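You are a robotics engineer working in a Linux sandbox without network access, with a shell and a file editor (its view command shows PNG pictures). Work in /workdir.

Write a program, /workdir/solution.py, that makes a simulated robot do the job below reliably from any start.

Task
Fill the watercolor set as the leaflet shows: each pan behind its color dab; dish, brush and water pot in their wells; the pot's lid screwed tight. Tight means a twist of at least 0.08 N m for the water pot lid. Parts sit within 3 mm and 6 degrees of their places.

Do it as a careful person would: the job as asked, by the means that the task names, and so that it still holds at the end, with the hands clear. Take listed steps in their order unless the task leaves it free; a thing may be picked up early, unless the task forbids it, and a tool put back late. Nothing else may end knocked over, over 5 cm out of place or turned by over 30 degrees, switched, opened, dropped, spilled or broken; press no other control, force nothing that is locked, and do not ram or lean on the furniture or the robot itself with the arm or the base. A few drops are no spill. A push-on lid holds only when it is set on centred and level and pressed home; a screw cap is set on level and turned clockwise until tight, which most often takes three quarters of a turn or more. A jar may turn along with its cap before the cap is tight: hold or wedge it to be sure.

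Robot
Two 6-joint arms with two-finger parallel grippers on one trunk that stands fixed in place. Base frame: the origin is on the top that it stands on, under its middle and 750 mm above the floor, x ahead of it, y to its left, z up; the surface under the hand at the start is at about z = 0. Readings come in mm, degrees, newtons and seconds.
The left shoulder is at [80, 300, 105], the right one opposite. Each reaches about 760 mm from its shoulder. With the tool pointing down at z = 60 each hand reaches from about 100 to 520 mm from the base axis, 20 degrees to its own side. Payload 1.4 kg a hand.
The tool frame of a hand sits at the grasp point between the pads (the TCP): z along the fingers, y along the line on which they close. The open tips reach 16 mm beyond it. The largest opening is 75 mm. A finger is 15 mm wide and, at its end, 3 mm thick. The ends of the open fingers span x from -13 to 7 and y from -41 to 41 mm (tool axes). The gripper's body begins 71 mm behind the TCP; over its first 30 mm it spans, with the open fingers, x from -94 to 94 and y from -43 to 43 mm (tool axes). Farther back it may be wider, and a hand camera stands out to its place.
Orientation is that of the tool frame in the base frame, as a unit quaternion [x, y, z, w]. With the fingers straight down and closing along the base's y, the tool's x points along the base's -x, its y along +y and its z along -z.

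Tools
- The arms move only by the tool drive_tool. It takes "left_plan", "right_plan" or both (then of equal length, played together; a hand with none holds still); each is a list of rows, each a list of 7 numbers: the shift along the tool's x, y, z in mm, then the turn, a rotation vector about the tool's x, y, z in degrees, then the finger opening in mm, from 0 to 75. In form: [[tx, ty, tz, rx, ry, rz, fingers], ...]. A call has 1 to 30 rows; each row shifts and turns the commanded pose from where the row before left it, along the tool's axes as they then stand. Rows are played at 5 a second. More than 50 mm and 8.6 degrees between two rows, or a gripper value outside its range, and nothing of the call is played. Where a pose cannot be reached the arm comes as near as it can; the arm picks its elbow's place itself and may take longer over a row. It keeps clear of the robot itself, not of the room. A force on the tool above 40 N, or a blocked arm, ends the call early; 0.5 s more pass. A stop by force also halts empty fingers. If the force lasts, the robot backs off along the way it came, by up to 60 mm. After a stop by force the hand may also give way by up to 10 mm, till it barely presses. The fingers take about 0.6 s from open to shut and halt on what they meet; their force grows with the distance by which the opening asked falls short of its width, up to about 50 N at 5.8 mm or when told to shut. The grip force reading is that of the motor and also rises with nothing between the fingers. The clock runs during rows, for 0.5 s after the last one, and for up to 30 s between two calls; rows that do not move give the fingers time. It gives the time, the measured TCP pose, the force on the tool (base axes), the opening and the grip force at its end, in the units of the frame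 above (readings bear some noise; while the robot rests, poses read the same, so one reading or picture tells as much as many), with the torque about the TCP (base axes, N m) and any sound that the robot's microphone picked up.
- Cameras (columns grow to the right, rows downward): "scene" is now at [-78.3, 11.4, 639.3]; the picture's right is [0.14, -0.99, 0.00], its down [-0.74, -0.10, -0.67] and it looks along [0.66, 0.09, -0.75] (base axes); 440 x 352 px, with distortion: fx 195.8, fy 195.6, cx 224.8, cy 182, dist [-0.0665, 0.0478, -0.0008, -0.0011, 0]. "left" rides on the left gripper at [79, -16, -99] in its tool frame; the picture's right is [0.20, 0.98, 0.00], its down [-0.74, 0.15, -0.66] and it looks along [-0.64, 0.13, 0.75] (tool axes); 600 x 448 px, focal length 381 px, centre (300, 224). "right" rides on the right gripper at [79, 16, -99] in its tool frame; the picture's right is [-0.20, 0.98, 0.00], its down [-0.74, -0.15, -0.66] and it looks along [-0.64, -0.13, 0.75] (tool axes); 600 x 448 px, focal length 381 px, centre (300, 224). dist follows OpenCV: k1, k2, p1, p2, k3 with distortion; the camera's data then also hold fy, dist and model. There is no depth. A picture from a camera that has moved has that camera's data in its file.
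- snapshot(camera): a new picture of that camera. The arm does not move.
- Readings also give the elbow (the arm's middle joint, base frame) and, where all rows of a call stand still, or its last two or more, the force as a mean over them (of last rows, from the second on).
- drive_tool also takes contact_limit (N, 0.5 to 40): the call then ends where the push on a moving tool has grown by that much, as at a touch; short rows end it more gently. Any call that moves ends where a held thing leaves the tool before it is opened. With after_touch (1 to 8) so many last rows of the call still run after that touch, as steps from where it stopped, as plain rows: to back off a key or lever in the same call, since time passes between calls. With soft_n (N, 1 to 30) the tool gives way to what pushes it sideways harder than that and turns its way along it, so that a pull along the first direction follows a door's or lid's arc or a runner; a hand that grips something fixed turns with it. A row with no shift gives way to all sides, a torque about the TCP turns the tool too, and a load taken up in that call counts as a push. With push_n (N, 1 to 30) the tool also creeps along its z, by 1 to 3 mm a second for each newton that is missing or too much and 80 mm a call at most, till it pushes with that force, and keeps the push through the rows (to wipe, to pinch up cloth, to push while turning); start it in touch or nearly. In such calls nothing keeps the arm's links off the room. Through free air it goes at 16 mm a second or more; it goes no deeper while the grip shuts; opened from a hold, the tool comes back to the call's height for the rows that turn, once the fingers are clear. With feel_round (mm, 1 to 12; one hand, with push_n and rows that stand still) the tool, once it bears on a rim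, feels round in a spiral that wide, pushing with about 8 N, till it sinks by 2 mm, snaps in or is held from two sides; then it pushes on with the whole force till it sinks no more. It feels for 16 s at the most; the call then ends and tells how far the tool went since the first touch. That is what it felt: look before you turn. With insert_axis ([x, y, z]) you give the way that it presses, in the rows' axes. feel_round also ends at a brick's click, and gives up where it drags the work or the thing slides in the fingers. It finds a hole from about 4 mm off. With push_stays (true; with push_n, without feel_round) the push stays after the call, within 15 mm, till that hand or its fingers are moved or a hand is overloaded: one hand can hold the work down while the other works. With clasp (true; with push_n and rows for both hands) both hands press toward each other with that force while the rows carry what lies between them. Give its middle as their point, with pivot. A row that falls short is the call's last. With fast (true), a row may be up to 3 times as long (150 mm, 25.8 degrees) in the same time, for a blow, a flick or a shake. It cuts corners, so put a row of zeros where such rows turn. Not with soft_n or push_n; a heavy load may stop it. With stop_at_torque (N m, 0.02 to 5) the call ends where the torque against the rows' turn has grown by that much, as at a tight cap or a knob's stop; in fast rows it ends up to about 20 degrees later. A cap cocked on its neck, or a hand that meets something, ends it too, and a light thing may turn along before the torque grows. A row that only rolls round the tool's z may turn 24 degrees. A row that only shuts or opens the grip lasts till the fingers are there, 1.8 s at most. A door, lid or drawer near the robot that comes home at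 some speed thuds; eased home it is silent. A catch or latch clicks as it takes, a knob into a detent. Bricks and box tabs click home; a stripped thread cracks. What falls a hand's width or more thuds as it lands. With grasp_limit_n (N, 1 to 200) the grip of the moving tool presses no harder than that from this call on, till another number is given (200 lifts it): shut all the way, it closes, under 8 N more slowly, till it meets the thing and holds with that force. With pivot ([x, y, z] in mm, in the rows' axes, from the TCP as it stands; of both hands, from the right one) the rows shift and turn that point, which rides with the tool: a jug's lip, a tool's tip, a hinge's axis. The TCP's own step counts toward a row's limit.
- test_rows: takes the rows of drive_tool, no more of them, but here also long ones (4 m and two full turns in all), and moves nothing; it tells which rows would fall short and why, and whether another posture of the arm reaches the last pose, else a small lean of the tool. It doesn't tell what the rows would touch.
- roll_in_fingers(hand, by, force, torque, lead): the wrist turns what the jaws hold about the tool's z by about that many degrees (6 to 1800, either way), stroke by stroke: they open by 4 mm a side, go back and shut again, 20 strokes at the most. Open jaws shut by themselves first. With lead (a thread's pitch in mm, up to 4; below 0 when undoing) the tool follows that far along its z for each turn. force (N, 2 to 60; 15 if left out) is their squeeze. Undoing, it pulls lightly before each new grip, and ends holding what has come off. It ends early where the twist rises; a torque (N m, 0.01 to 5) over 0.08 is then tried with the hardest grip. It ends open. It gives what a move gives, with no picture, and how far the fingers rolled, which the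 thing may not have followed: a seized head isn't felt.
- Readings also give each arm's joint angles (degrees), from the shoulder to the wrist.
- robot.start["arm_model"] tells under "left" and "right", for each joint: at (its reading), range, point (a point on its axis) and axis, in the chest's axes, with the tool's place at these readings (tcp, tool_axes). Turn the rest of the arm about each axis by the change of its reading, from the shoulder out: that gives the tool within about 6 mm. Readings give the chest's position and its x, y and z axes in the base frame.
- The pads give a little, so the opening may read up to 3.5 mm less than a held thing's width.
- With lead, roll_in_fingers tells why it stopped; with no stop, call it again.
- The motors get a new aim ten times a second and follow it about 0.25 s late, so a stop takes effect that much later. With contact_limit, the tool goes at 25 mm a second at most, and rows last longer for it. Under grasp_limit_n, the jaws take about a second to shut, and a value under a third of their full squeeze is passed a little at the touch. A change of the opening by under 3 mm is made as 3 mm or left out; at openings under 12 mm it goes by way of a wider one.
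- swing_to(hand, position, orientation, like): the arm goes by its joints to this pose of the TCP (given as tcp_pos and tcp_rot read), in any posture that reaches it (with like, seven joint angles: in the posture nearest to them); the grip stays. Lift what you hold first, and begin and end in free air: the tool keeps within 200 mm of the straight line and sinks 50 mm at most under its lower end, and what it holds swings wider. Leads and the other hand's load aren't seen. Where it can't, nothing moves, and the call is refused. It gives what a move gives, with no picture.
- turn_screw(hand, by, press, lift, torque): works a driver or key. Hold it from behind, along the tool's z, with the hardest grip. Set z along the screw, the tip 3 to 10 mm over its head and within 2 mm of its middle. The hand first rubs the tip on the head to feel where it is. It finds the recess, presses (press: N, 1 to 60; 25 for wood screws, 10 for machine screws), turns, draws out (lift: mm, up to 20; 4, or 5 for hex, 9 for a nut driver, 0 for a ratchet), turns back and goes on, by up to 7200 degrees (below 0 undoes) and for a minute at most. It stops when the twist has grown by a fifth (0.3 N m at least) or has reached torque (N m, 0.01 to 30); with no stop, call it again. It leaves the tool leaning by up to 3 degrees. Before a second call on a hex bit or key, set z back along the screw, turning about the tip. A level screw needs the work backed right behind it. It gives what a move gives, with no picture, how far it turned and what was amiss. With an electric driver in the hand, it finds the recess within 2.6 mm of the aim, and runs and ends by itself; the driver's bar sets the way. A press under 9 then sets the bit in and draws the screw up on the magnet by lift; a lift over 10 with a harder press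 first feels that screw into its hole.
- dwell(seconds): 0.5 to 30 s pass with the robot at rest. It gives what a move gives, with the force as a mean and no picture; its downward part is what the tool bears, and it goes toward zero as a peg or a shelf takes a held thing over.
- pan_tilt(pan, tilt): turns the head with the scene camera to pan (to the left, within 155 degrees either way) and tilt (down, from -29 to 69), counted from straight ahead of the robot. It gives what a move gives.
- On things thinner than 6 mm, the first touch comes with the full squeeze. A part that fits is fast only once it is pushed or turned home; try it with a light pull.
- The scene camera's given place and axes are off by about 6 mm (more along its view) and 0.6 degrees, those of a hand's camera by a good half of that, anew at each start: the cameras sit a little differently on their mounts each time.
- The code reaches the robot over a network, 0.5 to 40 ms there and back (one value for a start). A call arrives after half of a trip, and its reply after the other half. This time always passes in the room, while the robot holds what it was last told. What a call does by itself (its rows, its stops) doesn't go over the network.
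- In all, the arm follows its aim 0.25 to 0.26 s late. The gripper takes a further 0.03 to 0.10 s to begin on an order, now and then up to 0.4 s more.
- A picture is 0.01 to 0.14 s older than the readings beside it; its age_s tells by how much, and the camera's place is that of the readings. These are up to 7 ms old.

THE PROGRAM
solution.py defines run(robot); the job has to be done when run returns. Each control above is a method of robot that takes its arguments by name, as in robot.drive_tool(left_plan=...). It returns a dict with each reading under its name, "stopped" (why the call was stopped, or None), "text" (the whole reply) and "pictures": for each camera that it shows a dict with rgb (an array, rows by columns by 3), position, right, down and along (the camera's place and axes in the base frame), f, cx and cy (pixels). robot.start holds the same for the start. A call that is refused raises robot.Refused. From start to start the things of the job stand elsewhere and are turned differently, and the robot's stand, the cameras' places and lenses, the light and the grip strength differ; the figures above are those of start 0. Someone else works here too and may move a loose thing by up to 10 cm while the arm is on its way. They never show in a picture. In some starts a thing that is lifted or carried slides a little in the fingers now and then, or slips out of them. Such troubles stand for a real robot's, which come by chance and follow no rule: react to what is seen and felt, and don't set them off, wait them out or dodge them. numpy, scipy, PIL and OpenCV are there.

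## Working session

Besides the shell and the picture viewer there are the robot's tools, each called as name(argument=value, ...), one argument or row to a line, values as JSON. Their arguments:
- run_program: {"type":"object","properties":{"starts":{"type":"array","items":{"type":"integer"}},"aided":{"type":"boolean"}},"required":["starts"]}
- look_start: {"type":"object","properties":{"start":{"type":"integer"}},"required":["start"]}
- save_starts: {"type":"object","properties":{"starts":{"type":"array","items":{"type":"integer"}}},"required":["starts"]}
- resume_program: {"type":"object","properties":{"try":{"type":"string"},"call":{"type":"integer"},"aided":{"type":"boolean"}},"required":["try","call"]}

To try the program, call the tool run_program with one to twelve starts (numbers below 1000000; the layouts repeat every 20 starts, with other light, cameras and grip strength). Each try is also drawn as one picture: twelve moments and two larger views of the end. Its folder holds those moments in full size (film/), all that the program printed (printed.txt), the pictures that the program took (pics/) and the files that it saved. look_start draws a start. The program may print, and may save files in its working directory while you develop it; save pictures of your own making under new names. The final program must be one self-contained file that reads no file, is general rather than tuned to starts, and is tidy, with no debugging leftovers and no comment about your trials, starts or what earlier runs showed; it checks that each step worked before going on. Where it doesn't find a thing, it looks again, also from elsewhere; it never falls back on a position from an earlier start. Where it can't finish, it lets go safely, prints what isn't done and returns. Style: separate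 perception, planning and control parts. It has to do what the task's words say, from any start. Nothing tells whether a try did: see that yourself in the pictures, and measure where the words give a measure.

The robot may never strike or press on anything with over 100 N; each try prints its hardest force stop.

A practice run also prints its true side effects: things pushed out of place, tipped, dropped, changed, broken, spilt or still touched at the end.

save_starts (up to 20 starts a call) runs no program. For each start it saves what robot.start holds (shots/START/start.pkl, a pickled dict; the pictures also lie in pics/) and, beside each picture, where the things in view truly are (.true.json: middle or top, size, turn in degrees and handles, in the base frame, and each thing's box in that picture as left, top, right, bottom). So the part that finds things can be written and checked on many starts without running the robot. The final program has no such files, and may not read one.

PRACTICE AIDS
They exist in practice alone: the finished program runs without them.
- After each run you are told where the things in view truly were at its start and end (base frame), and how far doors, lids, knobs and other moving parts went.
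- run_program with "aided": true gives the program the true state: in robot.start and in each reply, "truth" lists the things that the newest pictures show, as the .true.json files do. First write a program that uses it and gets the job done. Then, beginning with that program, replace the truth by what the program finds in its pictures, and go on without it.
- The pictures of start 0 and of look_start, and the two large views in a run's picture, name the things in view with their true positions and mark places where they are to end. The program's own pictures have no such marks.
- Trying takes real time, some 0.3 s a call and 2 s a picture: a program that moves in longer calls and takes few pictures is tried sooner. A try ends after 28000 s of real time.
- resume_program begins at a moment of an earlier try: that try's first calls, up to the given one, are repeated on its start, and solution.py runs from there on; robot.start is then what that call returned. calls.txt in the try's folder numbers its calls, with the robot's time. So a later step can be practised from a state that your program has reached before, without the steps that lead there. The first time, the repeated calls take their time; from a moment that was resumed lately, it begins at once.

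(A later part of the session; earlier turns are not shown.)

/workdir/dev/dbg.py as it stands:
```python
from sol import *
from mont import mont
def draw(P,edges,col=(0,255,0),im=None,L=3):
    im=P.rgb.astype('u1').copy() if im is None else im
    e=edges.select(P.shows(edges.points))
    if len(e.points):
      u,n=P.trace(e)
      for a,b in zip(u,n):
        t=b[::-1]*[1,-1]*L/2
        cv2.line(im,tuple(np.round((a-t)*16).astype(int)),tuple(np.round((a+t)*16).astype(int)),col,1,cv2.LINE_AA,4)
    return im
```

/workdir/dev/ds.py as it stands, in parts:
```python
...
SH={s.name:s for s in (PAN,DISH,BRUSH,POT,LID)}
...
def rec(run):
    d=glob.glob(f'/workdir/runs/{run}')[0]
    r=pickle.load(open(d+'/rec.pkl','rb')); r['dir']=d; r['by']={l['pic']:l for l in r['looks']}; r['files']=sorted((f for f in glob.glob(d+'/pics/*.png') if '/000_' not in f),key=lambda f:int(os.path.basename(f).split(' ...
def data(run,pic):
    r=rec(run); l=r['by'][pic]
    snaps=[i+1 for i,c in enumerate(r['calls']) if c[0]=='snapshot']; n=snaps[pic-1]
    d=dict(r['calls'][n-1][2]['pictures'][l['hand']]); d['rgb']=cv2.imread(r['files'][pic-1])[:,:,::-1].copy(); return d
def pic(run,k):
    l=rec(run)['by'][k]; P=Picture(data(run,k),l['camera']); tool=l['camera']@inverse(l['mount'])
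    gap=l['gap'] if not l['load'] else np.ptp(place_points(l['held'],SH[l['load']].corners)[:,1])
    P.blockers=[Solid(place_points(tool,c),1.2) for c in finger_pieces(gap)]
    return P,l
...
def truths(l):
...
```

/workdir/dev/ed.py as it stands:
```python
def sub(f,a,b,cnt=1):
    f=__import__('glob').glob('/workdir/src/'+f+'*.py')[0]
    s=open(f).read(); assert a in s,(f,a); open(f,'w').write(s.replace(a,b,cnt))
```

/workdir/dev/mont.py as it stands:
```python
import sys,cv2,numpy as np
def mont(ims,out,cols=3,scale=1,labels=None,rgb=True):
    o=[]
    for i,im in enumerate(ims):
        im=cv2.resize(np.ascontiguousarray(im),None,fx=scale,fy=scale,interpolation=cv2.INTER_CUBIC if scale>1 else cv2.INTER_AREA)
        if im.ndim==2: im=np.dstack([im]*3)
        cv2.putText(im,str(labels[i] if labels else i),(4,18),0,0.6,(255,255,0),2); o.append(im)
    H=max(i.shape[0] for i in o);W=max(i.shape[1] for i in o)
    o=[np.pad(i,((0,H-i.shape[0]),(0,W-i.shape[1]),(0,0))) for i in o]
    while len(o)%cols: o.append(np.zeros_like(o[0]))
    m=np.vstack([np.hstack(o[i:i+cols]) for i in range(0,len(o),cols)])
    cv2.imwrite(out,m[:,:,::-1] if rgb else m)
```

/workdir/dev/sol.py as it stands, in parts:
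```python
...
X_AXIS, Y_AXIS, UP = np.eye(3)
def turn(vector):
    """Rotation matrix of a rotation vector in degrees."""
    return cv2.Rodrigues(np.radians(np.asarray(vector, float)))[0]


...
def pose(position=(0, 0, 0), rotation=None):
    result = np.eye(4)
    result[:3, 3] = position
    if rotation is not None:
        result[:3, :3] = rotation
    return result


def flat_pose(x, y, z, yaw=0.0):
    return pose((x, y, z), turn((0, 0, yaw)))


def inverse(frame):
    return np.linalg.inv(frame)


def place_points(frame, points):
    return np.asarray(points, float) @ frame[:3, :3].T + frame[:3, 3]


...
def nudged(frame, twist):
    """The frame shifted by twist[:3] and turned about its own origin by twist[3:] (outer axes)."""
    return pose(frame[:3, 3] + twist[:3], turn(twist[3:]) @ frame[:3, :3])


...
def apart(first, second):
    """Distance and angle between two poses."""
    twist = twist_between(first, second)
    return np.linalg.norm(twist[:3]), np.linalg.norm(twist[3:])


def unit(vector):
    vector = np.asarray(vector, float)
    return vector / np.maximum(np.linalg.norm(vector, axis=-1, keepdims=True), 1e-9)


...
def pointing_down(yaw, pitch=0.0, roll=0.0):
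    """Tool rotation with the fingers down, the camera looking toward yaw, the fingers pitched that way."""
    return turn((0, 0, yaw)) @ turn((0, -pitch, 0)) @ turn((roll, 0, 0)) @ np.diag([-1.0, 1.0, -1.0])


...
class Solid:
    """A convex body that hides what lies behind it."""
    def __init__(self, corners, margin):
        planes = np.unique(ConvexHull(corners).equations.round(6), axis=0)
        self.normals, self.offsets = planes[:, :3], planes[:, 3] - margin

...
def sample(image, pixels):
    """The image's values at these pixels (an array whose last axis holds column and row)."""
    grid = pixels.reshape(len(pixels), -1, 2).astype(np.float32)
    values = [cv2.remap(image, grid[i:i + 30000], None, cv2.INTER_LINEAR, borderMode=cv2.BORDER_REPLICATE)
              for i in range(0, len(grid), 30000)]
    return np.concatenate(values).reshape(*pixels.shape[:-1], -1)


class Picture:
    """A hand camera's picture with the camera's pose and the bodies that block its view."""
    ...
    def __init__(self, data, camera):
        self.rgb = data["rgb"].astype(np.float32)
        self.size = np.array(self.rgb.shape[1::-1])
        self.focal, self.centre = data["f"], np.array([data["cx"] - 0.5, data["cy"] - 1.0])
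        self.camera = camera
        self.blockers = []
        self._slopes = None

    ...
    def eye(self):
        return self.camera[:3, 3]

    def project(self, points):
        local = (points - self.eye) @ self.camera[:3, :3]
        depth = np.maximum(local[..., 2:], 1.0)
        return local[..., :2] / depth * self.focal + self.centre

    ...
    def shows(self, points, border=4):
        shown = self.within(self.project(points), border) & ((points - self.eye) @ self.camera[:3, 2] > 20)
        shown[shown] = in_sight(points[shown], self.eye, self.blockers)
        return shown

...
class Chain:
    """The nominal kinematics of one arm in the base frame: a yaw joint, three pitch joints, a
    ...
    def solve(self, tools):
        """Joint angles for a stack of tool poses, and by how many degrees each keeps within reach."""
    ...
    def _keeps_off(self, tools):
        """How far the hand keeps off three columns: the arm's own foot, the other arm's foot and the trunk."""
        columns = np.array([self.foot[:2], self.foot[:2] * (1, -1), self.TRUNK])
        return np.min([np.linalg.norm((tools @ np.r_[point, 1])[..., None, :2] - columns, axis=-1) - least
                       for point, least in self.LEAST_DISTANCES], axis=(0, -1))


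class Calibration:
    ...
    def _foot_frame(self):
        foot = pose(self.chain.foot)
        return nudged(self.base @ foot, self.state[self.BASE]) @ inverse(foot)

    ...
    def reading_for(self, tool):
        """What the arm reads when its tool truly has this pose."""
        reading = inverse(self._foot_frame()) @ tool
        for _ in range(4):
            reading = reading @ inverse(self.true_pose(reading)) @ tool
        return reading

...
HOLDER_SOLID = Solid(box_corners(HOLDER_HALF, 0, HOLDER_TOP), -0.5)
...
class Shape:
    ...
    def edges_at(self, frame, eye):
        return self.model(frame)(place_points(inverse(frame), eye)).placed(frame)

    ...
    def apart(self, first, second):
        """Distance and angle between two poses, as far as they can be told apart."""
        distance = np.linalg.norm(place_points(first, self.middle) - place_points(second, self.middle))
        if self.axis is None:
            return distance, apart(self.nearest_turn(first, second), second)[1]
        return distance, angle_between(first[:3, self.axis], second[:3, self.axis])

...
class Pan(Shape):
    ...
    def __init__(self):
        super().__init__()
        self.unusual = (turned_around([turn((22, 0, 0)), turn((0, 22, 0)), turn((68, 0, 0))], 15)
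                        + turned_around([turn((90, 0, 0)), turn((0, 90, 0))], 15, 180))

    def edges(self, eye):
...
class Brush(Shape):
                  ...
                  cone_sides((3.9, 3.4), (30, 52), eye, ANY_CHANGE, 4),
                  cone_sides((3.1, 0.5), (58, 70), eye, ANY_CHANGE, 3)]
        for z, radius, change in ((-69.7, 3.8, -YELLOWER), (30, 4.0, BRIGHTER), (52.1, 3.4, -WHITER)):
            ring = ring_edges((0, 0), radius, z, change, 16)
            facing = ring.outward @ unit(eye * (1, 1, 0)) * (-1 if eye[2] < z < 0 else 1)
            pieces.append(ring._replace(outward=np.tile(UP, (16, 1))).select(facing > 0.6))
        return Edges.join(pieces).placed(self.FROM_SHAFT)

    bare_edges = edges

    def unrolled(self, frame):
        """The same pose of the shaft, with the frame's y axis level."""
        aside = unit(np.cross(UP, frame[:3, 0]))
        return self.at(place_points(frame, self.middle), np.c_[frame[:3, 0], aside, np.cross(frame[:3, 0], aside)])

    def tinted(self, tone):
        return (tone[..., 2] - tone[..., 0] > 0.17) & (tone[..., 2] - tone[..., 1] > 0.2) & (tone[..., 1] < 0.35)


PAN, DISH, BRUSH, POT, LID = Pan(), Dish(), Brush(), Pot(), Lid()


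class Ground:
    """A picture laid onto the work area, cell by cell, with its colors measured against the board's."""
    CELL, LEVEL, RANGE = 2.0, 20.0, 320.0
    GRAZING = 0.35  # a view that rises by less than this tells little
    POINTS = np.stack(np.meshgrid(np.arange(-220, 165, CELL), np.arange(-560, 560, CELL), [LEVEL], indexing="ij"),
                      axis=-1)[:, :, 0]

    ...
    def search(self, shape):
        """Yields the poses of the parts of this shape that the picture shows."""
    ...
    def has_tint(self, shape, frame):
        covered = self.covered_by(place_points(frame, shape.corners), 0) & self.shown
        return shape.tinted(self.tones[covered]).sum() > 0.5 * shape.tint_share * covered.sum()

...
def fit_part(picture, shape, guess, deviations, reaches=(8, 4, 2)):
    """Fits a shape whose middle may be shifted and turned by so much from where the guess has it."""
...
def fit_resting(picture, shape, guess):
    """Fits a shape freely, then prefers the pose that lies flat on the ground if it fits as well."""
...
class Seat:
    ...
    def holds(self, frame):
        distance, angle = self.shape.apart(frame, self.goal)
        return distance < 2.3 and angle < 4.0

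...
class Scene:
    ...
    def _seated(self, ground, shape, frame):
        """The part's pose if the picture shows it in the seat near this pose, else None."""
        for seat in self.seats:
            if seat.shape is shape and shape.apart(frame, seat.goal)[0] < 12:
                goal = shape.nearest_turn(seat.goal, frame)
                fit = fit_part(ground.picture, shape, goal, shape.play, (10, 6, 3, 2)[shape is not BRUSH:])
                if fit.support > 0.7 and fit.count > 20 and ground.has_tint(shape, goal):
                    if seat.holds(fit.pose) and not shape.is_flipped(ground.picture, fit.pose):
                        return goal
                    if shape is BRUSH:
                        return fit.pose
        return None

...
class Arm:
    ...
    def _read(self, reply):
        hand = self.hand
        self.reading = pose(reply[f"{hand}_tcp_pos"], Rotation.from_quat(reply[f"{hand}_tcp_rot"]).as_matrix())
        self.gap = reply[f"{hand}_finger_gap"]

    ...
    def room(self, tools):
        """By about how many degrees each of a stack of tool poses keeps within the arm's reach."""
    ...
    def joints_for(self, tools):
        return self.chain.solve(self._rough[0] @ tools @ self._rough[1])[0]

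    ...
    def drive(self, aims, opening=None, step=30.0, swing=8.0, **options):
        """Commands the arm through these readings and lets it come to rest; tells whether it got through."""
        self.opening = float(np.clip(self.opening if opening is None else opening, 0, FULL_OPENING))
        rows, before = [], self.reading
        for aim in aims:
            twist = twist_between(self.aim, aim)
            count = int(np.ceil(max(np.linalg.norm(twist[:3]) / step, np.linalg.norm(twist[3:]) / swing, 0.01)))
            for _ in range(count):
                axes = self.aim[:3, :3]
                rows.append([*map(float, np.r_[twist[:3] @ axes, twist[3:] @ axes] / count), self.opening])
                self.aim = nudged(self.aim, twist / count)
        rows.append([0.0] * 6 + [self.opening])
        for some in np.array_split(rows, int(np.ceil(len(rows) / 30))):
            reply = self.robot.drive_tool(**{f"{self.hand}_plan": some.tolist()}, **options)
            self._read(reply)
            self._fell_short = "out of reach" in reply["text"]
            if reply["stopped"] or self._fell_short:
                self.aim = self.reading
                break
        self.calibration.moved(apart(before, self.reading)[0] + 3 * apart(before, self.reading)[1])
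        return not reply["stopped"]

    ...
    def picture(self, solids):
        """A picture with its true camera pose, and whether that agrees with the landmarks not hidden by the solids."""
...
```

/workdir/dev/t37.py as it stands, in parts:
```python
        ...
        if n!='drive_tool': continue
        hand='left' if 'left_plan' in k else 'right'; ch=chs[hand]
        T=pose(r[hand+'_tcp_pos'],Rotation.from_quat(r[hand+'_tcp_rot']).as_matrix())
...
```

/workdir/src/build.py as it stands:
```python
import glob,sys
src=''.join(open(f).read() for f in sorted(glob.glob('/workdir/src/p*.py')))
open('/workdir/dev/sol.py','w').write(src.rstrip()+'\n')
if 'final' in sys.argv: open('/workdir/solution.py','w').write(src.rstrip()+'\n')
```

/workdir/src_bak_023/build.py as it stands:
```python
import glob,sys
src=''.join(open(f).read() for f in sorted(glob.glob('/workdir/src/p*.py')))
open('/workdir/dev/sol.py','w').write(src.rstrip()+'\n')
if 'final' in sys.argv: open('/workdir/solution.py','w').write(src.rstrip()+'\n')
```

```bash
cd /workdir; grep -n "brush" runs/033_start168/log.txt | cut -c1-190 | head -120
```

```text
28:[ 29    53s]      new brush [125.6  39.9  23. ] y89 t0 rinf
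54:[ 41    78s]      upd brush [124.8  40.9  23. ] y90 t0 r269
193:[135   256s]      upd brush [124.4  41.2  23. ] y90 t0 r188
198:[140   265s]      upd brush [124.4  41.3  23. ] y90 t0 r171
217:[155   293s]      upd brush [124.3  39.8  23. ] y90 t0 r178
222:[160   300s]      upd brush [124.3  39.9  23. ] y90 t0 r163
227:[164   305s]      upd brush [124.3  39.9  23. ] y90 t0 r190
400:[318   583s] FILL brush
401:[318   583s] PLAN brush: left w8.0 brush [124.5  40.1  23. ] y90 t0 tilt 0->0 rest None cpu 0.0
407:[322   600s]      upd brush [124.4  39.6  23. ] y90 t0 r173
411:[328   608s] RECOVER the fingers missed the brush
415:[330   612s]      upd brush [124.7  38.2  23. ] y90 t0 r245
416:[330   612s] PLAN brush: left w8.0 brush [124.7  38.2  23. ] y90 t0 tilt 0->0 rest None cpu 0.2
420:[332   618s]      upd brush [124.4  40.2  22.9] y90 t0 r173
424:[340   627s] RECOVER the fingers missed the brush
428:[342   630s]      upd brush [124.4  41.9  23. ] y90 t0 r245
429:[342   630s] PLAN brush: left w8.0 brush [124.4  41.9  23. ] y90 t0 tilt 20->20 rest [-65. 240.  12.] cpu 0.2
433:[345   641s]      upd brush [124.3  40.3  23. ] y90 t0 r171
437:[352   650s] RECOVER the fingers missed the brush
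444:[356   657s]      upd brush [124.6  40.   23. ] y90 t0 r232
445:[356   657s] PLAN brush: left w8.0 brush [124.6  40.   23. ] y90 t0 tilt 20->20 rest [-65. 300.  12.] cpu 0.2
449:[358   662s]      upd brush [124.4  40.4  23. ] y90 t0 r173
453:[366   672s] RECOVER the fingers missed the brush
457:[368   674s]      upd brush [124.4  41.8  23.1] y90 t0 r245
458:[368   674s] PLAN brush: left w8.0 brush [124.4  41.8  23.1] y90 t0 tilt 20->20 rest [-65. 240.  12.] cpu 0.2
462:[370   678s]      upd brush [124.5  40.2  22.8] y90 t0 r172
466:[377   687s] RECOVER the fingers missed the brush
470:[379   689s]      upd brush [124.4  41.9  23. ] y90 t0 r247
471:[379   689s] PLAN brush: left w8.0 brush [124.4  41.9  23. ] y90 t0 tilt 20->20 rest [-65. 240.  12.] cpu 0.2
475:[381   696s] RECOVER the brush is not as it was seen before
482:[385   704s]      upd brush [124.6  40.1  23. ] y90 t0 r234
483:[385   704s] PLAN brush: left w8.0 brush [124.6  40.1  23. ] y90 t0 tilt 20->20 rest [-65. 240.  12.] cpu 0.2
487:[387   707s] RECOVER the brush is not as it was seen before
491:[389   711s]      upd brush [124.7  37.4  23. ] y90 t0 r246
492:[389   711s] PLAN brush: left w8.0 brush [124.7  37.4  23. ] y90 t0 tilt 20->20 rest [-65. 240.  12.] cpu 0.2
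496:[391   715s] RECOVER the brush is not as it was seen before
500:[393   719s]      upd brush [124.7  38.1  23. ] y90 t0 r246
501:[393   719s] PLAN brush: left w8.0 brush [124.7  38.1  23. ] y90 t0 tilt 20->20 rest [-65. 240.  12.] cpu 0.2
505:[395   723s] RECOVER the brush is not as it was seen before
509:[397   727s]      upd brush [124.7  38.   23. ] y90 t0 r245
510:[397   727s] PLAN brush: left w8.0 brush [124.7  38.   23. ] y90 t0 tilt 20->20 rest [-65. 240.  12.] cpu 0.2
514:[399   731s] RECOVER the brush is not as it was seen before
518:[401   735s]      upd brush [124.7  38.2  23. ] y90 t0 r244
519:[401   735s] PLAN brush: left w8.0 brush [124.7  38.2  23. ] y90 t0 tilt 20->20 rest [-65. 240.  12.] cpu 0.2
523:[403   738s] RECOVER the brush is not as it was seen before
527:[405   742s]      upd brush [124.7  38.   23. ] y90 t0 r245
528:[405   742s] PLAN brush: left w8.0 brush [124.7  38.   23. ] y90 t0 tilt 20->20 rest [-65. 240.  12.] cpu 0.2
532:[407   746s] RECOVER the brush is not as it was seen before
537:[409   750s]      upd brush [124.6  38.4  23. ] y90 t0 r246
665:[506   933s]      upd brush [124.5  39.8  23. ] y90 t0 r231
666:[506   933s] FILL brush
667:[506   933s] PLAN brush: left w8.0 brush [124.5  39.8  23. ] y90 t0 tilt 0->0 rest None cpu 0.0
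671:[508   936s]      upd brush [124.2  38.9  23. ] y90 t0 r174
675:[514   945s] RECOVER the fingers missed the brush
679:[516   949s]      upd brush [124.5  41.8  23. ] y90 t0 r248
680:[516   949s] PLAN brush: left w8.0 brush [124.5  41.8  23. ] y90 t0 tilt 0->0 rest None cpu 0.4
684:[518   955s]      upd brush [124.3  42.3  23. ] y90 t0 r172
688:[523   961s] RECOVER the fingers missed the brush
692:[525   964s]      upd brush [124.2  41.9  23. ] y90 t0 r245
693:[525   964s] PLAN brush: left w8.0 brush [124.2  41.9  23. ] y90 t0 tilt 20->20 rest [-65. 240.  12.] cpu 0.4
697:[528   975s]      upd brush [124.1  40.1  23. ] y90 t0 r173
701:[533   982s] RECOVER the fingers missed the brush
705:[535   986s]      upd brush [124.5  42.4  23. ] y90 t0 r248
706:[535   986s] PLAN brush: left w8.0 brush [124.5  42.4  23. ] y90 t0 tilt 20->20 rest [-65. 300.  12.] cpu 0.4
710:[537   992s]      upd brush [124.3  40.5  23. ] y90 t0 r172
717:[545  1004s]      held brush [-64.3 301.6  31.9] y135 t0 d [0. 0. 0. 0. 0. 0.] sup 0.50 n 37
723:[552  1010s]      upd brush [-65.2 301.1  16. ] y135 t0 r173
724:[552  1010s] PLAN brush: left w8.0 brush [-65.2 301.1  16. ] y135 t0 tilt 0->0 rest None cpu 0.0
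728:[554  1017s]      upd brush [-64.5 300.1  16. ] y135 t0 r174
735:[561  1036s]      held brush [-50.9  39.5  48.3] y-89 t0 d [ 0.1  0.1  0.1 -0.   0.3  0.1] sup 0.89 n 34
750:[575  1060s]      upd brush [-51.9  40.   29.3] y-90 t0 r212
766:[577  1062s]      upd brush [-51.9  40.   29.3] y-90 t0 r200
```

```bash
cd /workdir/dev; cat > t39.py <<'E'
import sys
from ds import *
REV=pose((-40,0,0),turn((0,0,180)))
out=[]
for run in sorted(glob.glob('/workdir/runs/03[03]*'))+sorted(glob.glob('/workdir/runs/02[456]*')):
    run=os.path.basename(run)
    if not os.path.exists(f'/workdir/runs/{run}/rec.pkl'): continue
    for l in rec(run)['looks']:
        if l['load']=='brush': continue
        tr=[t for t in truths(l) if t[0] is BRUSH]
        if not tr: continue
        fr=tr[0][1]
        d=np.linalg.norm(l['camera'][:3,3]-fr[:3,3])
        if d>300: continue
        try: P,_=pic(run,l['pic'])
        except Exception as e: continue
        seated=abs(fr[0,3]+52)<4 and fr[2,3]>22
        if not seated: P.blockers.append(HOLDER_SOLID)
        for n,p,*_ in l['after']:
            if n!='brush' and np.linalg.norm(p[:3,3]-fr[:3,3])<140: P.blockers.append(Solid(place_points(p,SH[n].corners),0.5))
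        sh=[P.shows(BRUSH.edges_at(f,P.eye).points).mean() for f in (fr,fr@REV)]
        if max(sh)<0.6: continue
        out.append((run,l['pic'],seated,d,fr,P.camera,P.blockers))
print(len(out),sum(o[2] for o in out))
pickle.dump(out,open('brushviews.pkl','wb'))
E
python3 t39.py; cat > t40.py <<'E'
from ds import *
import random
REV=pose((-40,0,0),turn((0,0,180)))
V=pickle.load(open('brushviews.pkl','rb')); random.seed(0)
V=[v for v in V if not v[2]][::2]+[v for v in V if v[2]][::2]
R=[]
for run,k,seated,d,fr,cam,bl in V:
    P=Picture(data(run,k),cam); P.blockers=bl
    f=[fit_part(P,BRUSH,g,BRUSH.play,(10,6,3,2)) if seated else fit_resting(P,BRUSH,g) for g in (fr,fr@REV)]
    R.append((run,k,seated,d,f[0].support,f[0].weakest,f[0].count,f[1].support,f[1].weakest,f[1].count,f[0].merit-f[1].merit))
for s in (False,True):
    A=np.array([r[3:] for r in R if r[2]==s]); print('seated',s,len(A))
    print(np.percentile(A,[0,2,10,50,90,98,100],axis=0))
    for r in sorted([r for r in R if r[2]==s],key=lambda r:r[-1])[:12]: print(r[:2],np.array(r[3:]))
E
python3 t40.py
```

```text
639 68
seated False 286
[[150.39   0.68   0.24  27.     0.38   0.09  28.    -1.05]
 [165.4    0.77   0.6   31.7    0.52   0.18  30.7   -0.04]
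 [184.68   0.82   0.73  42.     0.58   0.3   37.5    2.1 ]
 [235.04   0.88   0.83  55.     0.79   0.62  53.     5.96]
 [281.44   0.93   0.91  73.     0.93   0.91  71.    14.8 ]
 [289.61   0.94   0.92  77.     0.97   0.95  74.    20.24]
 [299.87   0.95   0.93  77.     0.99   0.99  77.    25.83]]
('033_start164', 64) [231.49   0.86   0.77  48.     0.91   0.84  44.    -1.05]
('024_start102', 82) [245.27   0.76   0.73  61.     0.81   0.78  54.    -0.8 ]
('030_start154', 64) [233.55   0.81   0.72  51.     0.88   0.8   44.    -0.6 ]
('024_start118', 70) [247.38   0.79   0.76  57.     0.83   0.8   51.    -0.47]
('024_start123', 75) [233.4    0.85   0.75  54.     0.9    0.83  48.    -0.22]
('033_start164', 69) [235.29   0.87   0.77  52.     0.94   0.89  44.    -0.1 ]
('030_start154', 29) [233.86   0.86   0.83  48.     0.84   0.82  50.    -0.01]
('030_start141', 37) [237.09   0.83   0.83  48.     0.81   0.8   50.     0.09]
('030_start146', 74) [239.48   0.86   0.79  55.     0.9    0.85  48.     0.22]
('033_start164', 31) [231.06   0.85   0.81  46.     0.83   0.81  49.     0.32]
('033_start168', 64) [235.79   0.88   0.83  55.     0.93   0.87  48.     0.47]
('024_start139', 66) [235.09   0.84   0.73  55.     0.88   0.81  47.     0.56]
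seated True 34
[[161.9    0.54   0.36  38.     0.47   0.12  24.     0.5 ]
 [166.74   0.61   0.36  41.96   0.52   0.18  26.64   1.4 ]
 [179.06   0.66   0.45  46.     0.57   0.23  31.3    3.01]
 [214.92   0.77   0.66  61.     0.73   0.42  44.5    5.27]
 [274.39   0.86   0.78  67.7    0.85   0.67  60.2    8.24]
 [282.76   0.91   0.86  75.02   0.9    0.82  69.74   9.9 ]
 [290.34   0.97   0.96  77.     0.98   0.95  77.    10.67]]
('030_start148', 104) [278.13   0.74   0.66  60.     0.86   0.65  39.     0.5 ]
('024_start74', 97) [223.43   0.97   0.96  58.     0.98   0.95  53.     1.87]
('024_start139', 86) [178.95   0.7    0.57  65.     0.72   0.67  47.     2.91]
('033_start168', 141) [226.14   0.54   0.36  38.     0.47   0.12  47.     2.95]
('030_start154', 84) [177.31   0.68   0.6   63.     0.68   0.64  45.     3.14]
('030_start146', 99) [198.29   0.76   0.43  60.     0.8    0.76  41.     3.23]
('024_start139', 111) [206.2    0.73   0.67  61.     0.75   0.59  41.     3.78]
('030_start154', 109) [271.45   0.82   0.78  61.     0.86   0.29  43.     3.95]
('024_start139', 109) [268.13   0.82   0.77  61.     0.85   0.28  44.     4.08]
('024_start102', 123) [201.27   0.69   0.58  49.     0.65   0.48  34.     4.24]
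('033_start168', 137) [161.9    0.86   0.75  44.     0.67   0.21  66.     4.35]
('030_start141', 91) [179.32   0.67   0.56  64.     0.64   0.55  46.     4.48]
```

```bash
cd /workdir/dev; cat > t41.py <<'E'
from ds import *
REV=pose((-40,0,0),turn((0,0,180)))
V=pickle.load(open('brushviews.pkl','rb'))
def head(P,frame,xs=np.arange(34,61,2.0)):
    pts=place_points(frame,np.c_[xs,0*xs,0*xs+4])
    aside=unit(np.cross(frame[:3,0],pts-P.eye))
    grid=pts[:,None]+aside[:,None]*np.array([-7.5,-1.5,0,1.5,7.5])[:,None]
    shown=P.shows(grid.reshape(-1,3)).reshape(-1,5).all(axis=1)
    if shown.sum()<5: return np.nan,None
    c=np.log(sample(P.rgb,P.project(grid[shown]))+10)
    mid=c[:,1:4].mean(axis=1)
    d=np.minimum(np.linalg.norm(mid-c[:,0],axis=1),np.linalg.norm(mid-c[:,4],axis=1))
    return np.median(d),(mid-(c[:,0]+c[:,4])/2).mean(axis=0)
R=[];ims=[]
for run,k,seated,d,fr,cam,bl in V:
    P=Picture(data(run,k),cam); P.blockers=bl
    f=fit_part(P,BRUSH,fr,BRUSH.play,(10,6,3,2)) if seated else fit_resting(P,BRUSH,fr)
    a,b=head(P,f.pose),head(P,f.pose@REV)
    R.append((run,k,seated,d,a[0],b[0]))
for s in (False,True):
    A=np.array([r[3:] for r in R if r[2]==s]); print('seated',s,len(A),np.isnan(A).sum(axis=0))
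    print(np.nanpercentile(A,[0,2,10,50,90,98,100],axis=0))
    for r in sorted([r for r in R if r[2]==s and r[4]==r[4]],key=lambda r:r[4])[:6]: print(r[:2],np.array(r[3:]))
    for r in sorted([r for r in R if r[2]==s and r[5]==r[5]],key=lambda r:-r[5])[:6]: print(r[:2],np.array(r[3:]))
E
python3 t41.py
```

```text
seated False 571 [  0 250 321]
[[150.39   0.14   0.01]
 [163.43   0.24   0.01]
 [178.74   0.35   0.01]
 [233.89   0.46   0.02]
 [279.75   1.12   0.03]
 [292.65   1.24   0.04]
 [299.87   1.58   0.07]]
('030_start142', 75) [241.68   0.14    nan]
('024_start74', 60) [196.7    0.18    nan]
('030_start143', 54) [277.7    0.2    0.03]
('030_start142', 55) [211.46   0.22    nan]
('030_start146', 56) [208.89   0.23    nan]
('026_start61', 86) [210.41   0.24   0.04]
('024_start118', 68) [281.77    nan   0.07]
('030_start143', 30) [294.63    nan   0.06]
('024_start74', 71) [261.17    nan   0.06]
('024_start139', 61) [265.57    nan   0.05]
('024_start102', 50) [246.63    nan   0.05]
('030_start141', 51) [215.26    nan   0.04]
seated True 68 [ 0  9 61]
[[161.9    0.26   0.03]
 [170.2    0.26   0.03]
 [176.22   0.28   0.03]
 [211.51   0.53   0.74]
 [272.81   0.67   0.89]
 [278.61   0.74   0.9 ]
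 [290.34   0.75   0.91]]
('033_start164', 84) [169.24   0.26    nan]
('024_start119', 90) [172.68   0.26    nan]
('030_start145', 87) [181.77   0.27    nan]
('030_start142', 104) [229.82   0.28   0.03]
('030_start142', 103) [185.23   0.28    nan]
('030_start146', 99) [198.29   0.28    nan]
('033_start168', 139) [197.04    nan   0.91]
('033_start168', 138) [182.08    nan   0.88]
('033_start168', 137) [161.9   nan   0.8]
('033_start168', 140) [235.6     nan   0.74]
('030_start142', 123) [220.26   0.6    0.03]
('024_start123', 100) [224.79   0.33   0.03]
```

```bash
cd /workdir/dev; cat > t42.py <<'E'
from ds import *
REV=pose((-40,0,0),turn((0,0,180)))
V=pickle.load(open('brushviews.pkl','rb'))
def head(P,frame,xs=np.arange(34,63,2.0)):
    pts=place_points(frame,np.c_[xs,0*xs,0*xs+4])
    aside=unit(np.cross(frame[:3,0],pts-P.eye))
    grid=pts[:,None]+aside[:,None]*np.array([-7.5,-1.5,0,1.5,7.5])[:,None]
    shown=P.shows(grid.reshape(-1,3)).reshape(-1,5).all(axis=1)
    if shown.sum()<7: return [np.nan]*3
    c=np.log(sample(P.rgb,P.project(grid[shown]))+10)
    mid=c[:,1:4].mean(axis=1)
    d=np.minimum(np.linalg.norm(mid-c[:,0],axis=1),np.linalg.norm(mid-c[:,4],axis=1))
    b=mid[:,2]-(c[:,0,2]+c[:,4,2])/2
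    return [np.percentile(d,70),np.percentile(b,70),np.max(b)]
R=[];ims=[]
for run,k,seated,d,fr,cam,bl in V:
    P=Picture(data(run,k),cam); P.blockers=bl
    f=fit_part(P,BRUSH,fr,BRUSH.play,(10,6,3,2)) if seated else fit_resting(P,BRUSH,fr)
    a,b=head(P,f.pose),head(P,f.pose@REV)
    R.append((run,k,seated,d,*a,*b))
for s in (False,True):
    A=np.array([r[3:] for r in R if r[2]==s]); print('seated',s,len(A),np.isnan(A).sum(axis=0))
    print(np.nanpercentile(A,[0,2,10,50,90,98,100],axis=0))
for r in R:
    if r[0]=='033_start168' and r[2]: print(r[:2],np.array(r[3:]))
E
python3 t42.py
```

```text
seated False 571 [  0 269 269 269 331 331 331]
[[150.39   0.16  -0.07   0.08   0.01  -0.16  -0.13]
 [163.43   0.37   0.12   0.2    0.01  -0.1   -0.08]
 [178.74   0.43   0.23   0.33   0.01  -0.     0.01]
 [233.89   0.54   0.37   0.47   0.02   0.01   0.02]
 [279.75   1.34   0.99   1.32   0.04   0.02   0.05]
 [292.65   1.41   1.07   1.48   0.05   0.04   0.19]
 [299.87   1.6    1.24   1.81   0.08   0.05   0.38]]
seated True 68 [ 0 12 12 12 63 63 63]
[[161.9    0.3    0.01   0.11   0.04  -0.53  -0.5 ]
 [170.2    0.32   0.03   0.13   0.11  -0.53  -0.49]
 [176.22   0.35   0.05   0.17   0.35  -0.52  -0.48]
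 [211.51   0.62   0.37   0.42   0.83  -0.46  -0.45]
 [272.81   0.91   0.54   0.59   0.92  -0.14  -0.13]
 [278.61   1.26   0.57   0.65   0.94  -0.     0.  ]
 [290.34   1.35   0.66   0.68   0.94   0.03   0.04]]
('033_start168', 137) [161.9     nan    nan    nan   0.81  -0.46  -0.45]
('033_start168', 138) [182.08    nan    nan    nan   0.9   -0.5   -0.46]
('033_start168', 139) [197.04    nan    nan    nan   0.94  -0.53  -0.5 ]
('033_start168', 140) [235.6     nan    nan    nan   0.83  -0.4   -0.37]
('033_start168', 141) [226.14    nan    nan    nan    nan    nan    nan]
```

```bash
cd /workdir/dev; python3 - <<'E'
from ed import sub
sub('p4','''        super().__init__()
        self.bearings[:, 1] = 0
''','''        super().__init__()
        self.bearings[:, 1] = 0
        self.flipped = flat_pose(-40, 0, 0, 180)  # end for end, with the handle where it was
''')
sub('p4','''    bare_edges = edges

''','''    bare_edges = edges

    def is_flipped(self, picture, frame):
        """Whether the picture plainly shows the head at the handle's other end, or none at this one."""
        here, there = (self._head_contrast(picture, option) for option in (frame, frame @ self.flipped))
        return here < 0.4 * there or (here < 0.11 and not there < 0.11)

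    def _head_contrast(self, picture, frame):
        """How much ferrule and hairs stand out from what lies on either side, or NaN if they are hidden."""
        line = place_points(frame, self.middle + np.outer(np.arange(34, 63, 2), X_AXIS))
        aside = unit(np.cross(frame[:3, 0], line - picture.eye))
        rows = line[:, None] + aside[:, None] * np.array([-7.5, -1.5, 0, 1.5, 7.5])[:, None]
        rows = rows[picture.shows(rows.reshape(-1, 3)).reshape(-1, 5).all(axis=1)]
        if len(rows) < 7:
            return np.nan
        colors = np.log(sample(picture.rgb, picture.project(rows)) + 10)
        contrasts = np.linalg.norm(colors[:, [0, -1]] - colors[:, 1:-1].mean(axis=1, keepdims=True), axis=2)
        return np.percentile(contrasts.min(axis=1), 70)

''')
sub('p5','''                if fit.support > 0.7 and fit.count > 20 and ground.has_tint(shape, goal):
                    if seat.holds(fit.pose) and not shape.is_flipped(ground.picture, fit.pose):
                        return goal
''','''                plain = fit.support > 0.7 and fit.count > 20 and ground.has_tint(shape, goal)
                if plain and not shape.is_flipped(ground.picture, fit.pose):
                    if seat.holds(fit.pose):
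                        return goal
''')
E
cd ..; python3 src/build.py; cd dev; cat > t43.py <<'E'
from ds import *
import collections
V=pickle.load(open('brushviews.pkl','rb')); C=collections.Counter()
for run,k,seated,d,fr,cam,bl in V:
    if run=='033_start168' and seated: continue
    P=Picture(data(run,k),cam); P.blockers=bl
    for name,g in (('true',fr),('rev',fr@BRUSH.flipped)):
        f=fit_part(P,BRUSH,g,BRUSH.play,(10,6,3,2)) if seated else fit_resting(P,BRUSH,g)
        r=bool(BRUSH.is_flipped(P,f.pose)); C[seated,name,r]+=1
        if name=='true' and r: print(run,k)
print(C)
E
python3 t43.py; grep -n -B14 -A22 "RECOVER the left arm cannot" ../runs/033_start168/log.txt | cut -c1-200
```

```text
Counter({(np.False_, 'true', False): 571, (np.False_, 'rev', False): 339, (np.False_, 'rev', True): 232, (np.True_, 'true', False): 63, (np.True_, 'rev', False): 62, (np.True_, 'rev', True): 1})
551-[420   770s]      held water pot [ 36.8 -97.4  66.4] y0 t1 ERR[ 0.8 -0.4  0.4] dy0.1 tt0 d [ 0.3 -0.  -0.   0.1  0.5  0.1] sup 0.89 n 72
552-[423   774s]    settle 3 calls err [-0.3 -0.1 -0.4  0.2  0.1  0.2] F [0.4 1.4 0.4]
553-[424   778s]    follow 5 err [0.  0.2 1.5 0.6 0.3 0.3] F [-1.2 -1.2  1.2] gap 35.4
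554-[425   778s] look right pic110 at [ 36.  -98.4  52.6] sup 0.96 n 43 corr [ 0.5 -0.5  0.4  0.1  0.1 -0.1] cpu 0.2 parts 15
555-[425   778s]      held water pot [ 38.6 -98.1  39.1] y0 t1 ERR[ 0.6 -0.1  0.1] dy0.4 tt0 d [-0.2  0.2 -0.  -0.3 -0.2 -0.1] sup 0.85 n 49
556-[425   778s]    release [0.4 0.3 0.5 1.  0.2 0.4]
557-[427   780s]    follow 2 err [ 0.6  0.5 -0.7 -0.  -0.   0.1] F [ 0.2 -0.3 -1.1] gap 49.5
558-[429   781s] look right pic111 at [ 32.3 -98.2  89.2] sup 0.95 n 59 corr [-0.2  0.4 -0.3 -0.   0.   0. ] cpu 0.2 parts 16
559-[429   781s]      upd water pot [ 38.1 -98.1  38.5] y0 t0 ERR[ 0.1 -0.1 -0.5] dy0.0 tt0 r170
560-[429   781s] FILL lid
561-[429   781s] PLAN lid: left w33.0 lid [ -19.  -260.3   18. ] y0 t0 ERR[ 0.  -0.3  0. ] dy0.0 tt0 tilt 0->0 rest None cpu 0.0
562-[430   786s]    follow 21 err [ 1.4  0.5 -2.2 -0.1 -0.2 -0.1] F [0.2 0.3 0. ] gap 29.7
563-[430   786s]    settle 0 calls err [ 1.4  0.5 -2.2 -0.1 -0.2 -0.1] F [0.2 0.3 0. ]
564-[432   794s]    SHORT ['ached as far as the arm can: row 14 (row 14: joint 4 at its end (1 is at the shoulder); short by 6.0 mm and 2.0 degrees)']
565:[432   794s] RECOVER the left arm cannot reach there
566-[432   794s] PLAN lid: right w33.0 lid [ -19.  -260.3   18. ] y0 t0 ERR[ 0.  -0.3  0. ] dy0.0 tt0 tilt 0->0 rest [ -65. -190.   12.] cpu 0.3
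567-[434   802s]    follow 30 err [ 2.2  0.9  0.1 -0.  -0.  -0.5] F [-0.4  0.2 -0.7] gap 31.0
568-[434   802s]    settle 0 calls err [ 2.2  0.9  0.1 -0.  -0.  -0.5] F [-0.4  0.2 -0.7]
569-[435   805s]    follow 13 err [ 0.1 -0.   1.2  0.3 -0.   0.2] F [0.6 0.4 1.2] gap 57.9
570-[435   805s]    settle 0 calls err [ 0.1 -0.   1.2  0.3 -0.   0.2] F [0.6 0.4 1.2]
571-[436   805s] look right pic112 at [ -19.5 -260.8   70.8] sup 0.99 n 35 corr [-0.1 -0.5  0.1 -0.   0.  -0.1] cpu 0.1 parts 16
572-[436   805s]      upd lid [ -19.  -260.1   18. ] y1 t0 ERR[ 0.  -0.1  0. ] dy0.0 tt0 r173
573-[437   806s]    settle 1 calls err [-0.4 -0.4  1.1  0.3 -0.1  0.2] F [0.6 0.  0.3]
574-[438   807s]    settle 1 calls err [ 0.   0.5  0.6  0.3 -0.1  0.3] F [0.5 0.2 0.6]
575-[439   809s]    grip gap 31.9
576-[441   812s]    follow 7 err [-0.1 -0.8  0.6  0.3  0.1  0.2] F [-0.3 -1.6 -0.5] gap 31.9
577-[441   812s]    settle 0 calls err [-0.1 -0.8  0.6  0.3  0.1  0.2] F [-0.3 -1.6 -0.5]
578-[442   812s] look right pic113 at [ -65.5 -191.3   48.6] sup 0.97 n 33 corr [ 0.3 -0.4  0.3  0.1  0.  -0. ] cpu 0.2 parts 15
579-[442   812s]      held lid [ -65.2 -191.3   35.3] y0 t1 ERR[-0.2 -0.3  0.3] dy0.0 tt0 d [ 0.4 -0.1 -0.5  0.9 -0.  -0. ] sup 0.94 n 45
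580-[444   814s]    settle 2 calls err [ 0.6 -0.3  0.2  0.1 -0.1  0. ] F [-0.5  0.9  1. ]
581-[445   815s]    settle 1 calls err [ 0.9 -0.2  0.5  0.2 -0.1  0. ] F [1.  1.3 5.1]
582-[445   815s]    release [ 0.9 -0.1  0.5  0.2 -0.1  0. ]
583-[447   817s]    follow 2 err [ 0.4  0.5 -1.4 -0.  -0.1  0. ] F [ 0.1  0.3 -0.4] gap 46.0
584-[449   818s] look right pic114 at [ -65.1 -190.5   67.9] sup 0.99 n 51 corr [-0.3  0.2 -0.  -0.   0.1  0. ] cpu 0.2 parts 16
585-[449   818s]      upd lid [ -64.3 -189.4   18.1] y0 t0 ERR[-0.3 -0.4  0.1] dy0.0 tt0 r171
586-[449   818s] PLAN lid: left w33.0 lid [ -64.3 -189.4   18.1] y0 t0 ERR[-0.3 -0.4  0.1] dy0.0 tt0 tilt 0->0 rest None cpu 0.0
587-[450   822s]    follow 16 err [-0.5  1.4 -3.1  0.1 -0.2  0.3] F [ 0.3 -0.1 -0.4] gap 29.9
```

```bash
cd /workdir/dev; python3 - <<'E'
from ds import *
r=rec('033_start168')
for i in (431,):
    n,k,rep=r['calls'][i]; print(len(k['left_plan']),[l for l in rep['text'].split('\n') if 'reach' in l or 'command' in l])
import collections,re
C=collections.Counter()
for d in glob.glob('/workdir/runs/0[23]*/rec.pkl'):
    if '031' in d: continue
    for n,k,rep in pickle.load(open(d,'rb'))['calls']:
        for l in rep.get('text','').split('\n'):
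            if 'out of reach' in l: C[re.sub(r'\d+\.\d+','N',re.sub(r'rows? [\d, ]+','row R',l))[:330]]+=1
for k,v in C.most_common(12): print(v,k)
E
```

```text
16 ['left hand out of reach, approached as far as the arm can: row 14 (row 14: joint 4 at its end (1 is at the shoulder); short by 6.0 mm and 2.0 degrees)']
8 left hand out of reach, approached as far as the arm can: row R(row R: joint 4 at its end (1 is at the shoulder); short by N mm and N degrees)
6 left hand out of reach, approached as far as the arm can: row R(row R: the arm would meet the robot's body; short by N mm and N degrees)
3 right hand out of reach, approached as far as the arm can: row R(row R: the arm would meet the robot's body; short by N mm and N degrees)
1 right hand out of reach, approached as far as the arm can: row R(row R: joint 4 at its end (1 is at the shoulder); short by N mm and N degrees)
```

```bash
cd /workdir/dev; python3 - <<'E'
from ds import *
import re
for d in sorted(glob.glob('/workdir/runs/0[123]*/rec.pkl')):
    if '031' in d or '011' in d: continue
    R=pickle.load(open(d,'rb')); last={}
    for i,(n,k,rep) in enumerate(R['calls']):
        if n!='drive_tool': continue
        h='left' if 'left_plan' in k else 'right'
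        T=pose(rep[h+'_tcp_pos'],Rotation.from_quat(rep[h+'_tcp_rot']).as_matrix())
        L=[l for l in rep['text'].split('\n') if 'out of reach' in l]
        if L and h in last:
            A=last[h]
            for row in k[h+'_plan']: A=A@pose(row[:3],turn(row[3:6]))
            print(d[14:27],i+1,len(k[h+'_plan']),L[0].split('can: ')[1][:130].replace('(1 is at the shoulder)',''),'end off',np.array(apart(A,T)))
        last[h]=T
E
```

```text
013_start1/re 486 8 row 2 (row 2: joint 4 at its end ; short by 4.0 mm and 2.0 degrees) end off [68.41  8.58]
013_start5/re 568 10 row 2 (row 2: joint 4 at its end ; short by 8.0 mm and 3.0 degrees) end off [109.76  42.9 ]
017_start44/r 207 28 row 1 (row 1: joint 4 at its end ; short by 6.0 mm and 0.0 degrees) end off [288.63 159.94]
017_start44/r 208 2 row 1 (row 1: joint 4 at its end ; short by 8.0 mm and 0.0 degrees) end off [9.95 0.1 ]
017_start46/r 340 6 row 4 (row 4: the arm would meet the robot's body; short by 6.0 mm and 6.0 degrees) end off [10.34  5.74]
017_start51/r 286 16 row 10 (row 10: the arm would meet the robot's body; short by 6.0 mm and 5.0 degrees) end off [35.96 26.  ]
017_start52/r 375 22 row 18 (row 18: joint 4 at its end ; short by 8.0 mm and 4.0 degrees) end off [21.05 12.67]
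018_start64/r 208 21 row 1 (row 1: joint 4 at its end ; short by 6.0 mm and 0.0 degrees) end off [219.44 121.57]
018_start64/r 210 2 row 1 (row 1: joint 4 at its end ; short by 9.0 mm and 0.0 degrees) end off [9.43 0.09]
024_start102/ 350 2 row 1 (row 1: the arm would meet the robot's body; short by 20.0 mm and 1.0 degrees) end off [20.63  0.83]
024_start102/ 355 2 row 1 (row 1: the arm would meet the robot's body; short by 11.0 mm and 0.0 degrees) end off [11.16  0.49]
024_start123/ 387 16 row 13 (row 13: joint 4 at its end ; short by 21.0 mm and 7.0 degrees) end off [41.14 14.23]
025_start119/ 170 3 row 2 (row 2: the arm would meet the robot's body; short by 23.0 mm and 0.0 degrees) end off [24.37  0.53]
026_start63/r 545 13 row 11 (row 11: joint 4 at its end ; short by 9.0 mm and 3.0 degrees) end off [10.47  3.23]
026_start63/r 595 16 row 9 (row 9: joint 4 at its end ; short by 3.0 mm and 8.0 degrees) end off [ 7.24 46.44]
027_start65/r 52 2 row 1 (row 1: joint 4 at its end ; short by 3.0 mm and 2.0 degrees) end off [5.76 3.29]
027_start65/r 53 2 row 1 (row 1: joint 4 at its end ; short by 4.0 mm and 3.0 degrees) end off [2.85 2.5 ]
027_start65/r 54 2 row 1 (row 1: joint 4 at its end ; short by 4.0 mm and 2.0 degrees) end off [3.08 2.25]
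027_start65/r 56 2 row 1 (row 1: joint 4 at its end ; short by 4.0 mm and 2.0 degrees) end off [3.33 2.4 ]
027_start65/r 57 2 row 1 (row 1: joint 4 at its end ; short by 4.0 mm and 2.0 degrees) end off [4.23 1.94]
030_start142/ 321 2 row 1 (row 1: the arm would meet the robot's body; short by 21.0 mm and 1.0 degrees) end off [20.69  0.61]
030_start142/ 326 2 row 1 (row 1: the arm would meet the robot's body; short by 14.0 mm and 0.0 degrees) end off [12.87  0.77]
030_start142/ 332 2 row 1 (row 1: the arm would meet the robot's body; short by 19.0 mm and 1.0 degrees) end off [18.62  0.9 ]
030_start142/ 341 2 row 1 (row 1: the arm would meet the robot's body; short by 3.0 mm and 0.0 degrees) end off [3.15 0.1 ]
030_start142/ 342 2 row 1 (row 1: the arm would meet the robot's body; short by 4.0 mm and 0.0 degrees) end off [3.81 0.2 ]
030_start142/ 343 2 row 1 (row 1: the arm would meet the robot's body; short by 4.0 mm and 0.0 degrees) end off [3.59 0.19]
033_start168/ 432 16 row 14 (row 14: joint 4 at its end ; short by 6.0 mm and 2.0 degrees) end off [5.68 2.05]
```

```bash
cd /workdir/dev; python3 - <<'E'
from ds import *
import re
np.set_printoptions(precision=1)
for d in sorted(glob.glob('/workdir/runs/0[123]*/rec.pkl')):
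    if '031' in d or '011' in d: continue
    R=pickle.load(open(d,'rb')); last={}
    for i,(n,k,rep) in enumerate(R['calls']):
        if n!='drive_tool': continue
        h='left' if 'left_plan' in k else 'right'
        T=pose(rep[h+'_tcp_pos'],Rotation.from_quat(rep[h+'_tcp_rot']).as_matrix())
        L=[l for l in rep['text'].split('\n') if 'joint 4' in l]
        if L and h in last and 'arm_model' in R['start']:
            ch=Chain(R['start']['arm_model'][h],np.array(R['start']['chest position']))
            A=last[h]; row=int(re.search(r'row (\d+)',L[0]).group(1)); rooms=[]
            for r in k[h+'_plan'][:row+1]: A=A@pose(r[:3],turn(r[3:6])); rooms.append(ch.solve(A)[1])
            print(d[14:27],i+1,h,T[:3,3],np.array(rep[h+'_joint angles']),'room at stop %.1f'%ch.solve(T)[1],'rows',np.array(rooms[-4:]))
        last[h]=T
E
```

```text
013_start1/re 486 right [229.9  78.3 143.5] [59.6 38.   0.  49.8 87.7 85.  44.7] room at stop 0.2 rows [ 0.8 -2.2 -3.3]
013_start5/re 568 right [ 175.2 -218.9  137.5] [ 23.5 -11.    0.  114.6  87.7  87.8  30.5] room at stop 0.4 rows [-0.1 -0.3  0.6]
017_start44/r 207 left [378.  -68.8  83.2] [ 43.6  50.1   0.   42.8  87.4  87.8 111.2] room at stop 0.6 rows [-1.5  0.5]
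017_start44/r 208 left [376.3 -67.5  88.3] [ 43.7  49.7   0.   42.2  88.4  87.8 111.2] room at stop -0.2 rows [-4.2 -4.2]
017_start52/r 375 left [ 262.8 -138.9   75.1] [ 70.4  52.5   0.   39.8  87.4  90.  -94.3] room at stop 0.5 rows [ 0.2 -1.6 -3.7 -6.4]
018_start64/r 208 left [378.9 -69.2  85.7] [ 43.6  49.7   0.   42.9  87.2  88.  111. ] room at stop 1.0 rows [-3.  -0.9]
018_start64/r 210 left [378.3 -67.1  91.7] [ 43.6  49.6   0.   41.8  88.5  88.  111. ] room at stop -0.5 rows [-4. -4.]
024_start123/ 387 left [ 270.9 -123.3   77.8] [ 69.2  50.    0.   44.1  87.4  91.  -98.1] room at stop 0.6 rows [  2.8  -1.1  -7.7 -13.5]
026_start63/r 545 right [ 376.1 -207.    82.7] [ 32.3  38.5   0.   75.3  87.5 117.2 -21.7] room at stop 0.4 rows [ 3.2  0.8 -2.1 -1.3]
026_start63/r 595 left [ 230.  -165.5   60.7] [ 72.5  61.8   0.   24.7  88.5  84.  -63.5] room at stop -1.0 rows [-1.3 -6.2 -7.9 -9.6]
027_start65/r 52 left [324.1  20.1  80.6] [ 53.9  43.5   0.   57.9  87.6  98.1 -35.5] room at stop 0.6 rows [-4.6 -4.6]
027_start65/r 53 left [324.3  20.   80.8] [ 54.   43.6   0.   57.6  87.8  98.3 -35.3] room at stop 0.2 rows [-3.6 -3.6]
027_start65/r 54 left [324.4  20.5  80.9] [ 54.   43.6   0.   57.7  87.8  98.6 -35.3] room at stop 0.3 rows [-3.6 -3.6]
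027_start65/r 56 left [324.5  20.5  80.9] [ 54.   43.6   0.   57.7  87.8  98.6 -35.3] room at stop 0.3 rows [-3.8 -3.8]
027_start65/r 57 left [324.2  21.8  81. ] [ 54.2  43.4   0.   58.2  87.6  99.2 -35.2] room at stop 0.3 rows [-3.8 -3.8]
033_start168/ 432 left [ 268.  -135.7   77.3] [ 70.2  52.6   0.   39.5  88.   91.4 -95.1] room at stop 0.0 rows [ 5.7  2.4 -2.4 -1.7]
```

```bash
cd /workdir/dev; cat > t44.py <<'E'
import glob,sys,re,pickle
from devtrace import *
SH={s.name:s for s in (PAN,DISH,BRUSH,POT,LID)}
class Un(pickle.Unpickler):
    def persistent_load(s,n): return SH[n]
rng=np.random.default_rng(0)
E0=[];E1=[];K=[]
for d in sorted(glob.glob('/workdir/runs/03[03]*')):
    f=sorted(glob.glob(d+'/state_*'),key=lambda f:int(f.split('_')[-1][:-4]))[-3]
    job,_=Un(open(f,'rb')).load()
    for a in job.arms:
        c=a.calibration; n=0
        rd=c.reading_for(a._midway); j=a.chain.solve(rd)[0]
        left=inverse(c._foot_frame()); right=inverse(nudged(np.eye(4),c.state[c.TOOL]))
        err=a.chain.solve(left@a._midway)[0]-j
        while n<40:
            T=pose((rng.uniform(-180,130),rng.uniform(-450,450),rng.uniform(30,100)),turn(np.r_[rng.normal(0,15,2),0])@pointing_down(rng.uniform(-180,180)))
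            if not -3<a.room(T[None])[0]<12: continue
            n+=1
            R=c.reading_for(T); je=a.chain.solve(R)[0]
            E0.append(a.joints_for(T)-je); E1.append(a.chain.solve(left@T)[0]-err-je)
            K.append([a.chain._keeps_off(X)-a.chain._keeps_off(R) for X in (a._rough[0]@T@a._rough[1],left@T)])
for E in (E0,E1,K): print(np.percentile(np.abs(E),[50,90,99],axis=0))
E
python3 t44.py
```

```text
[[ 0.8  1.1  1.2  1.2  1.2  0.8]
 [ 2.7  3.4  4.4  4.2  3.4  2.8]
 [ 6.5  7.3 12.9  9.4  5.2  6.6]]
[[0.1 0.1 0.2 0.2 0.1 0.1]
 [0.2 0.3 0.4 0.4 0.3 0.2]
 [0.3 0.5 0.8 0.6 0.4 0.3]]
[[ 2.7  1.8]
 [ 8.2  8.3]
 [14.7 11.5]]
```

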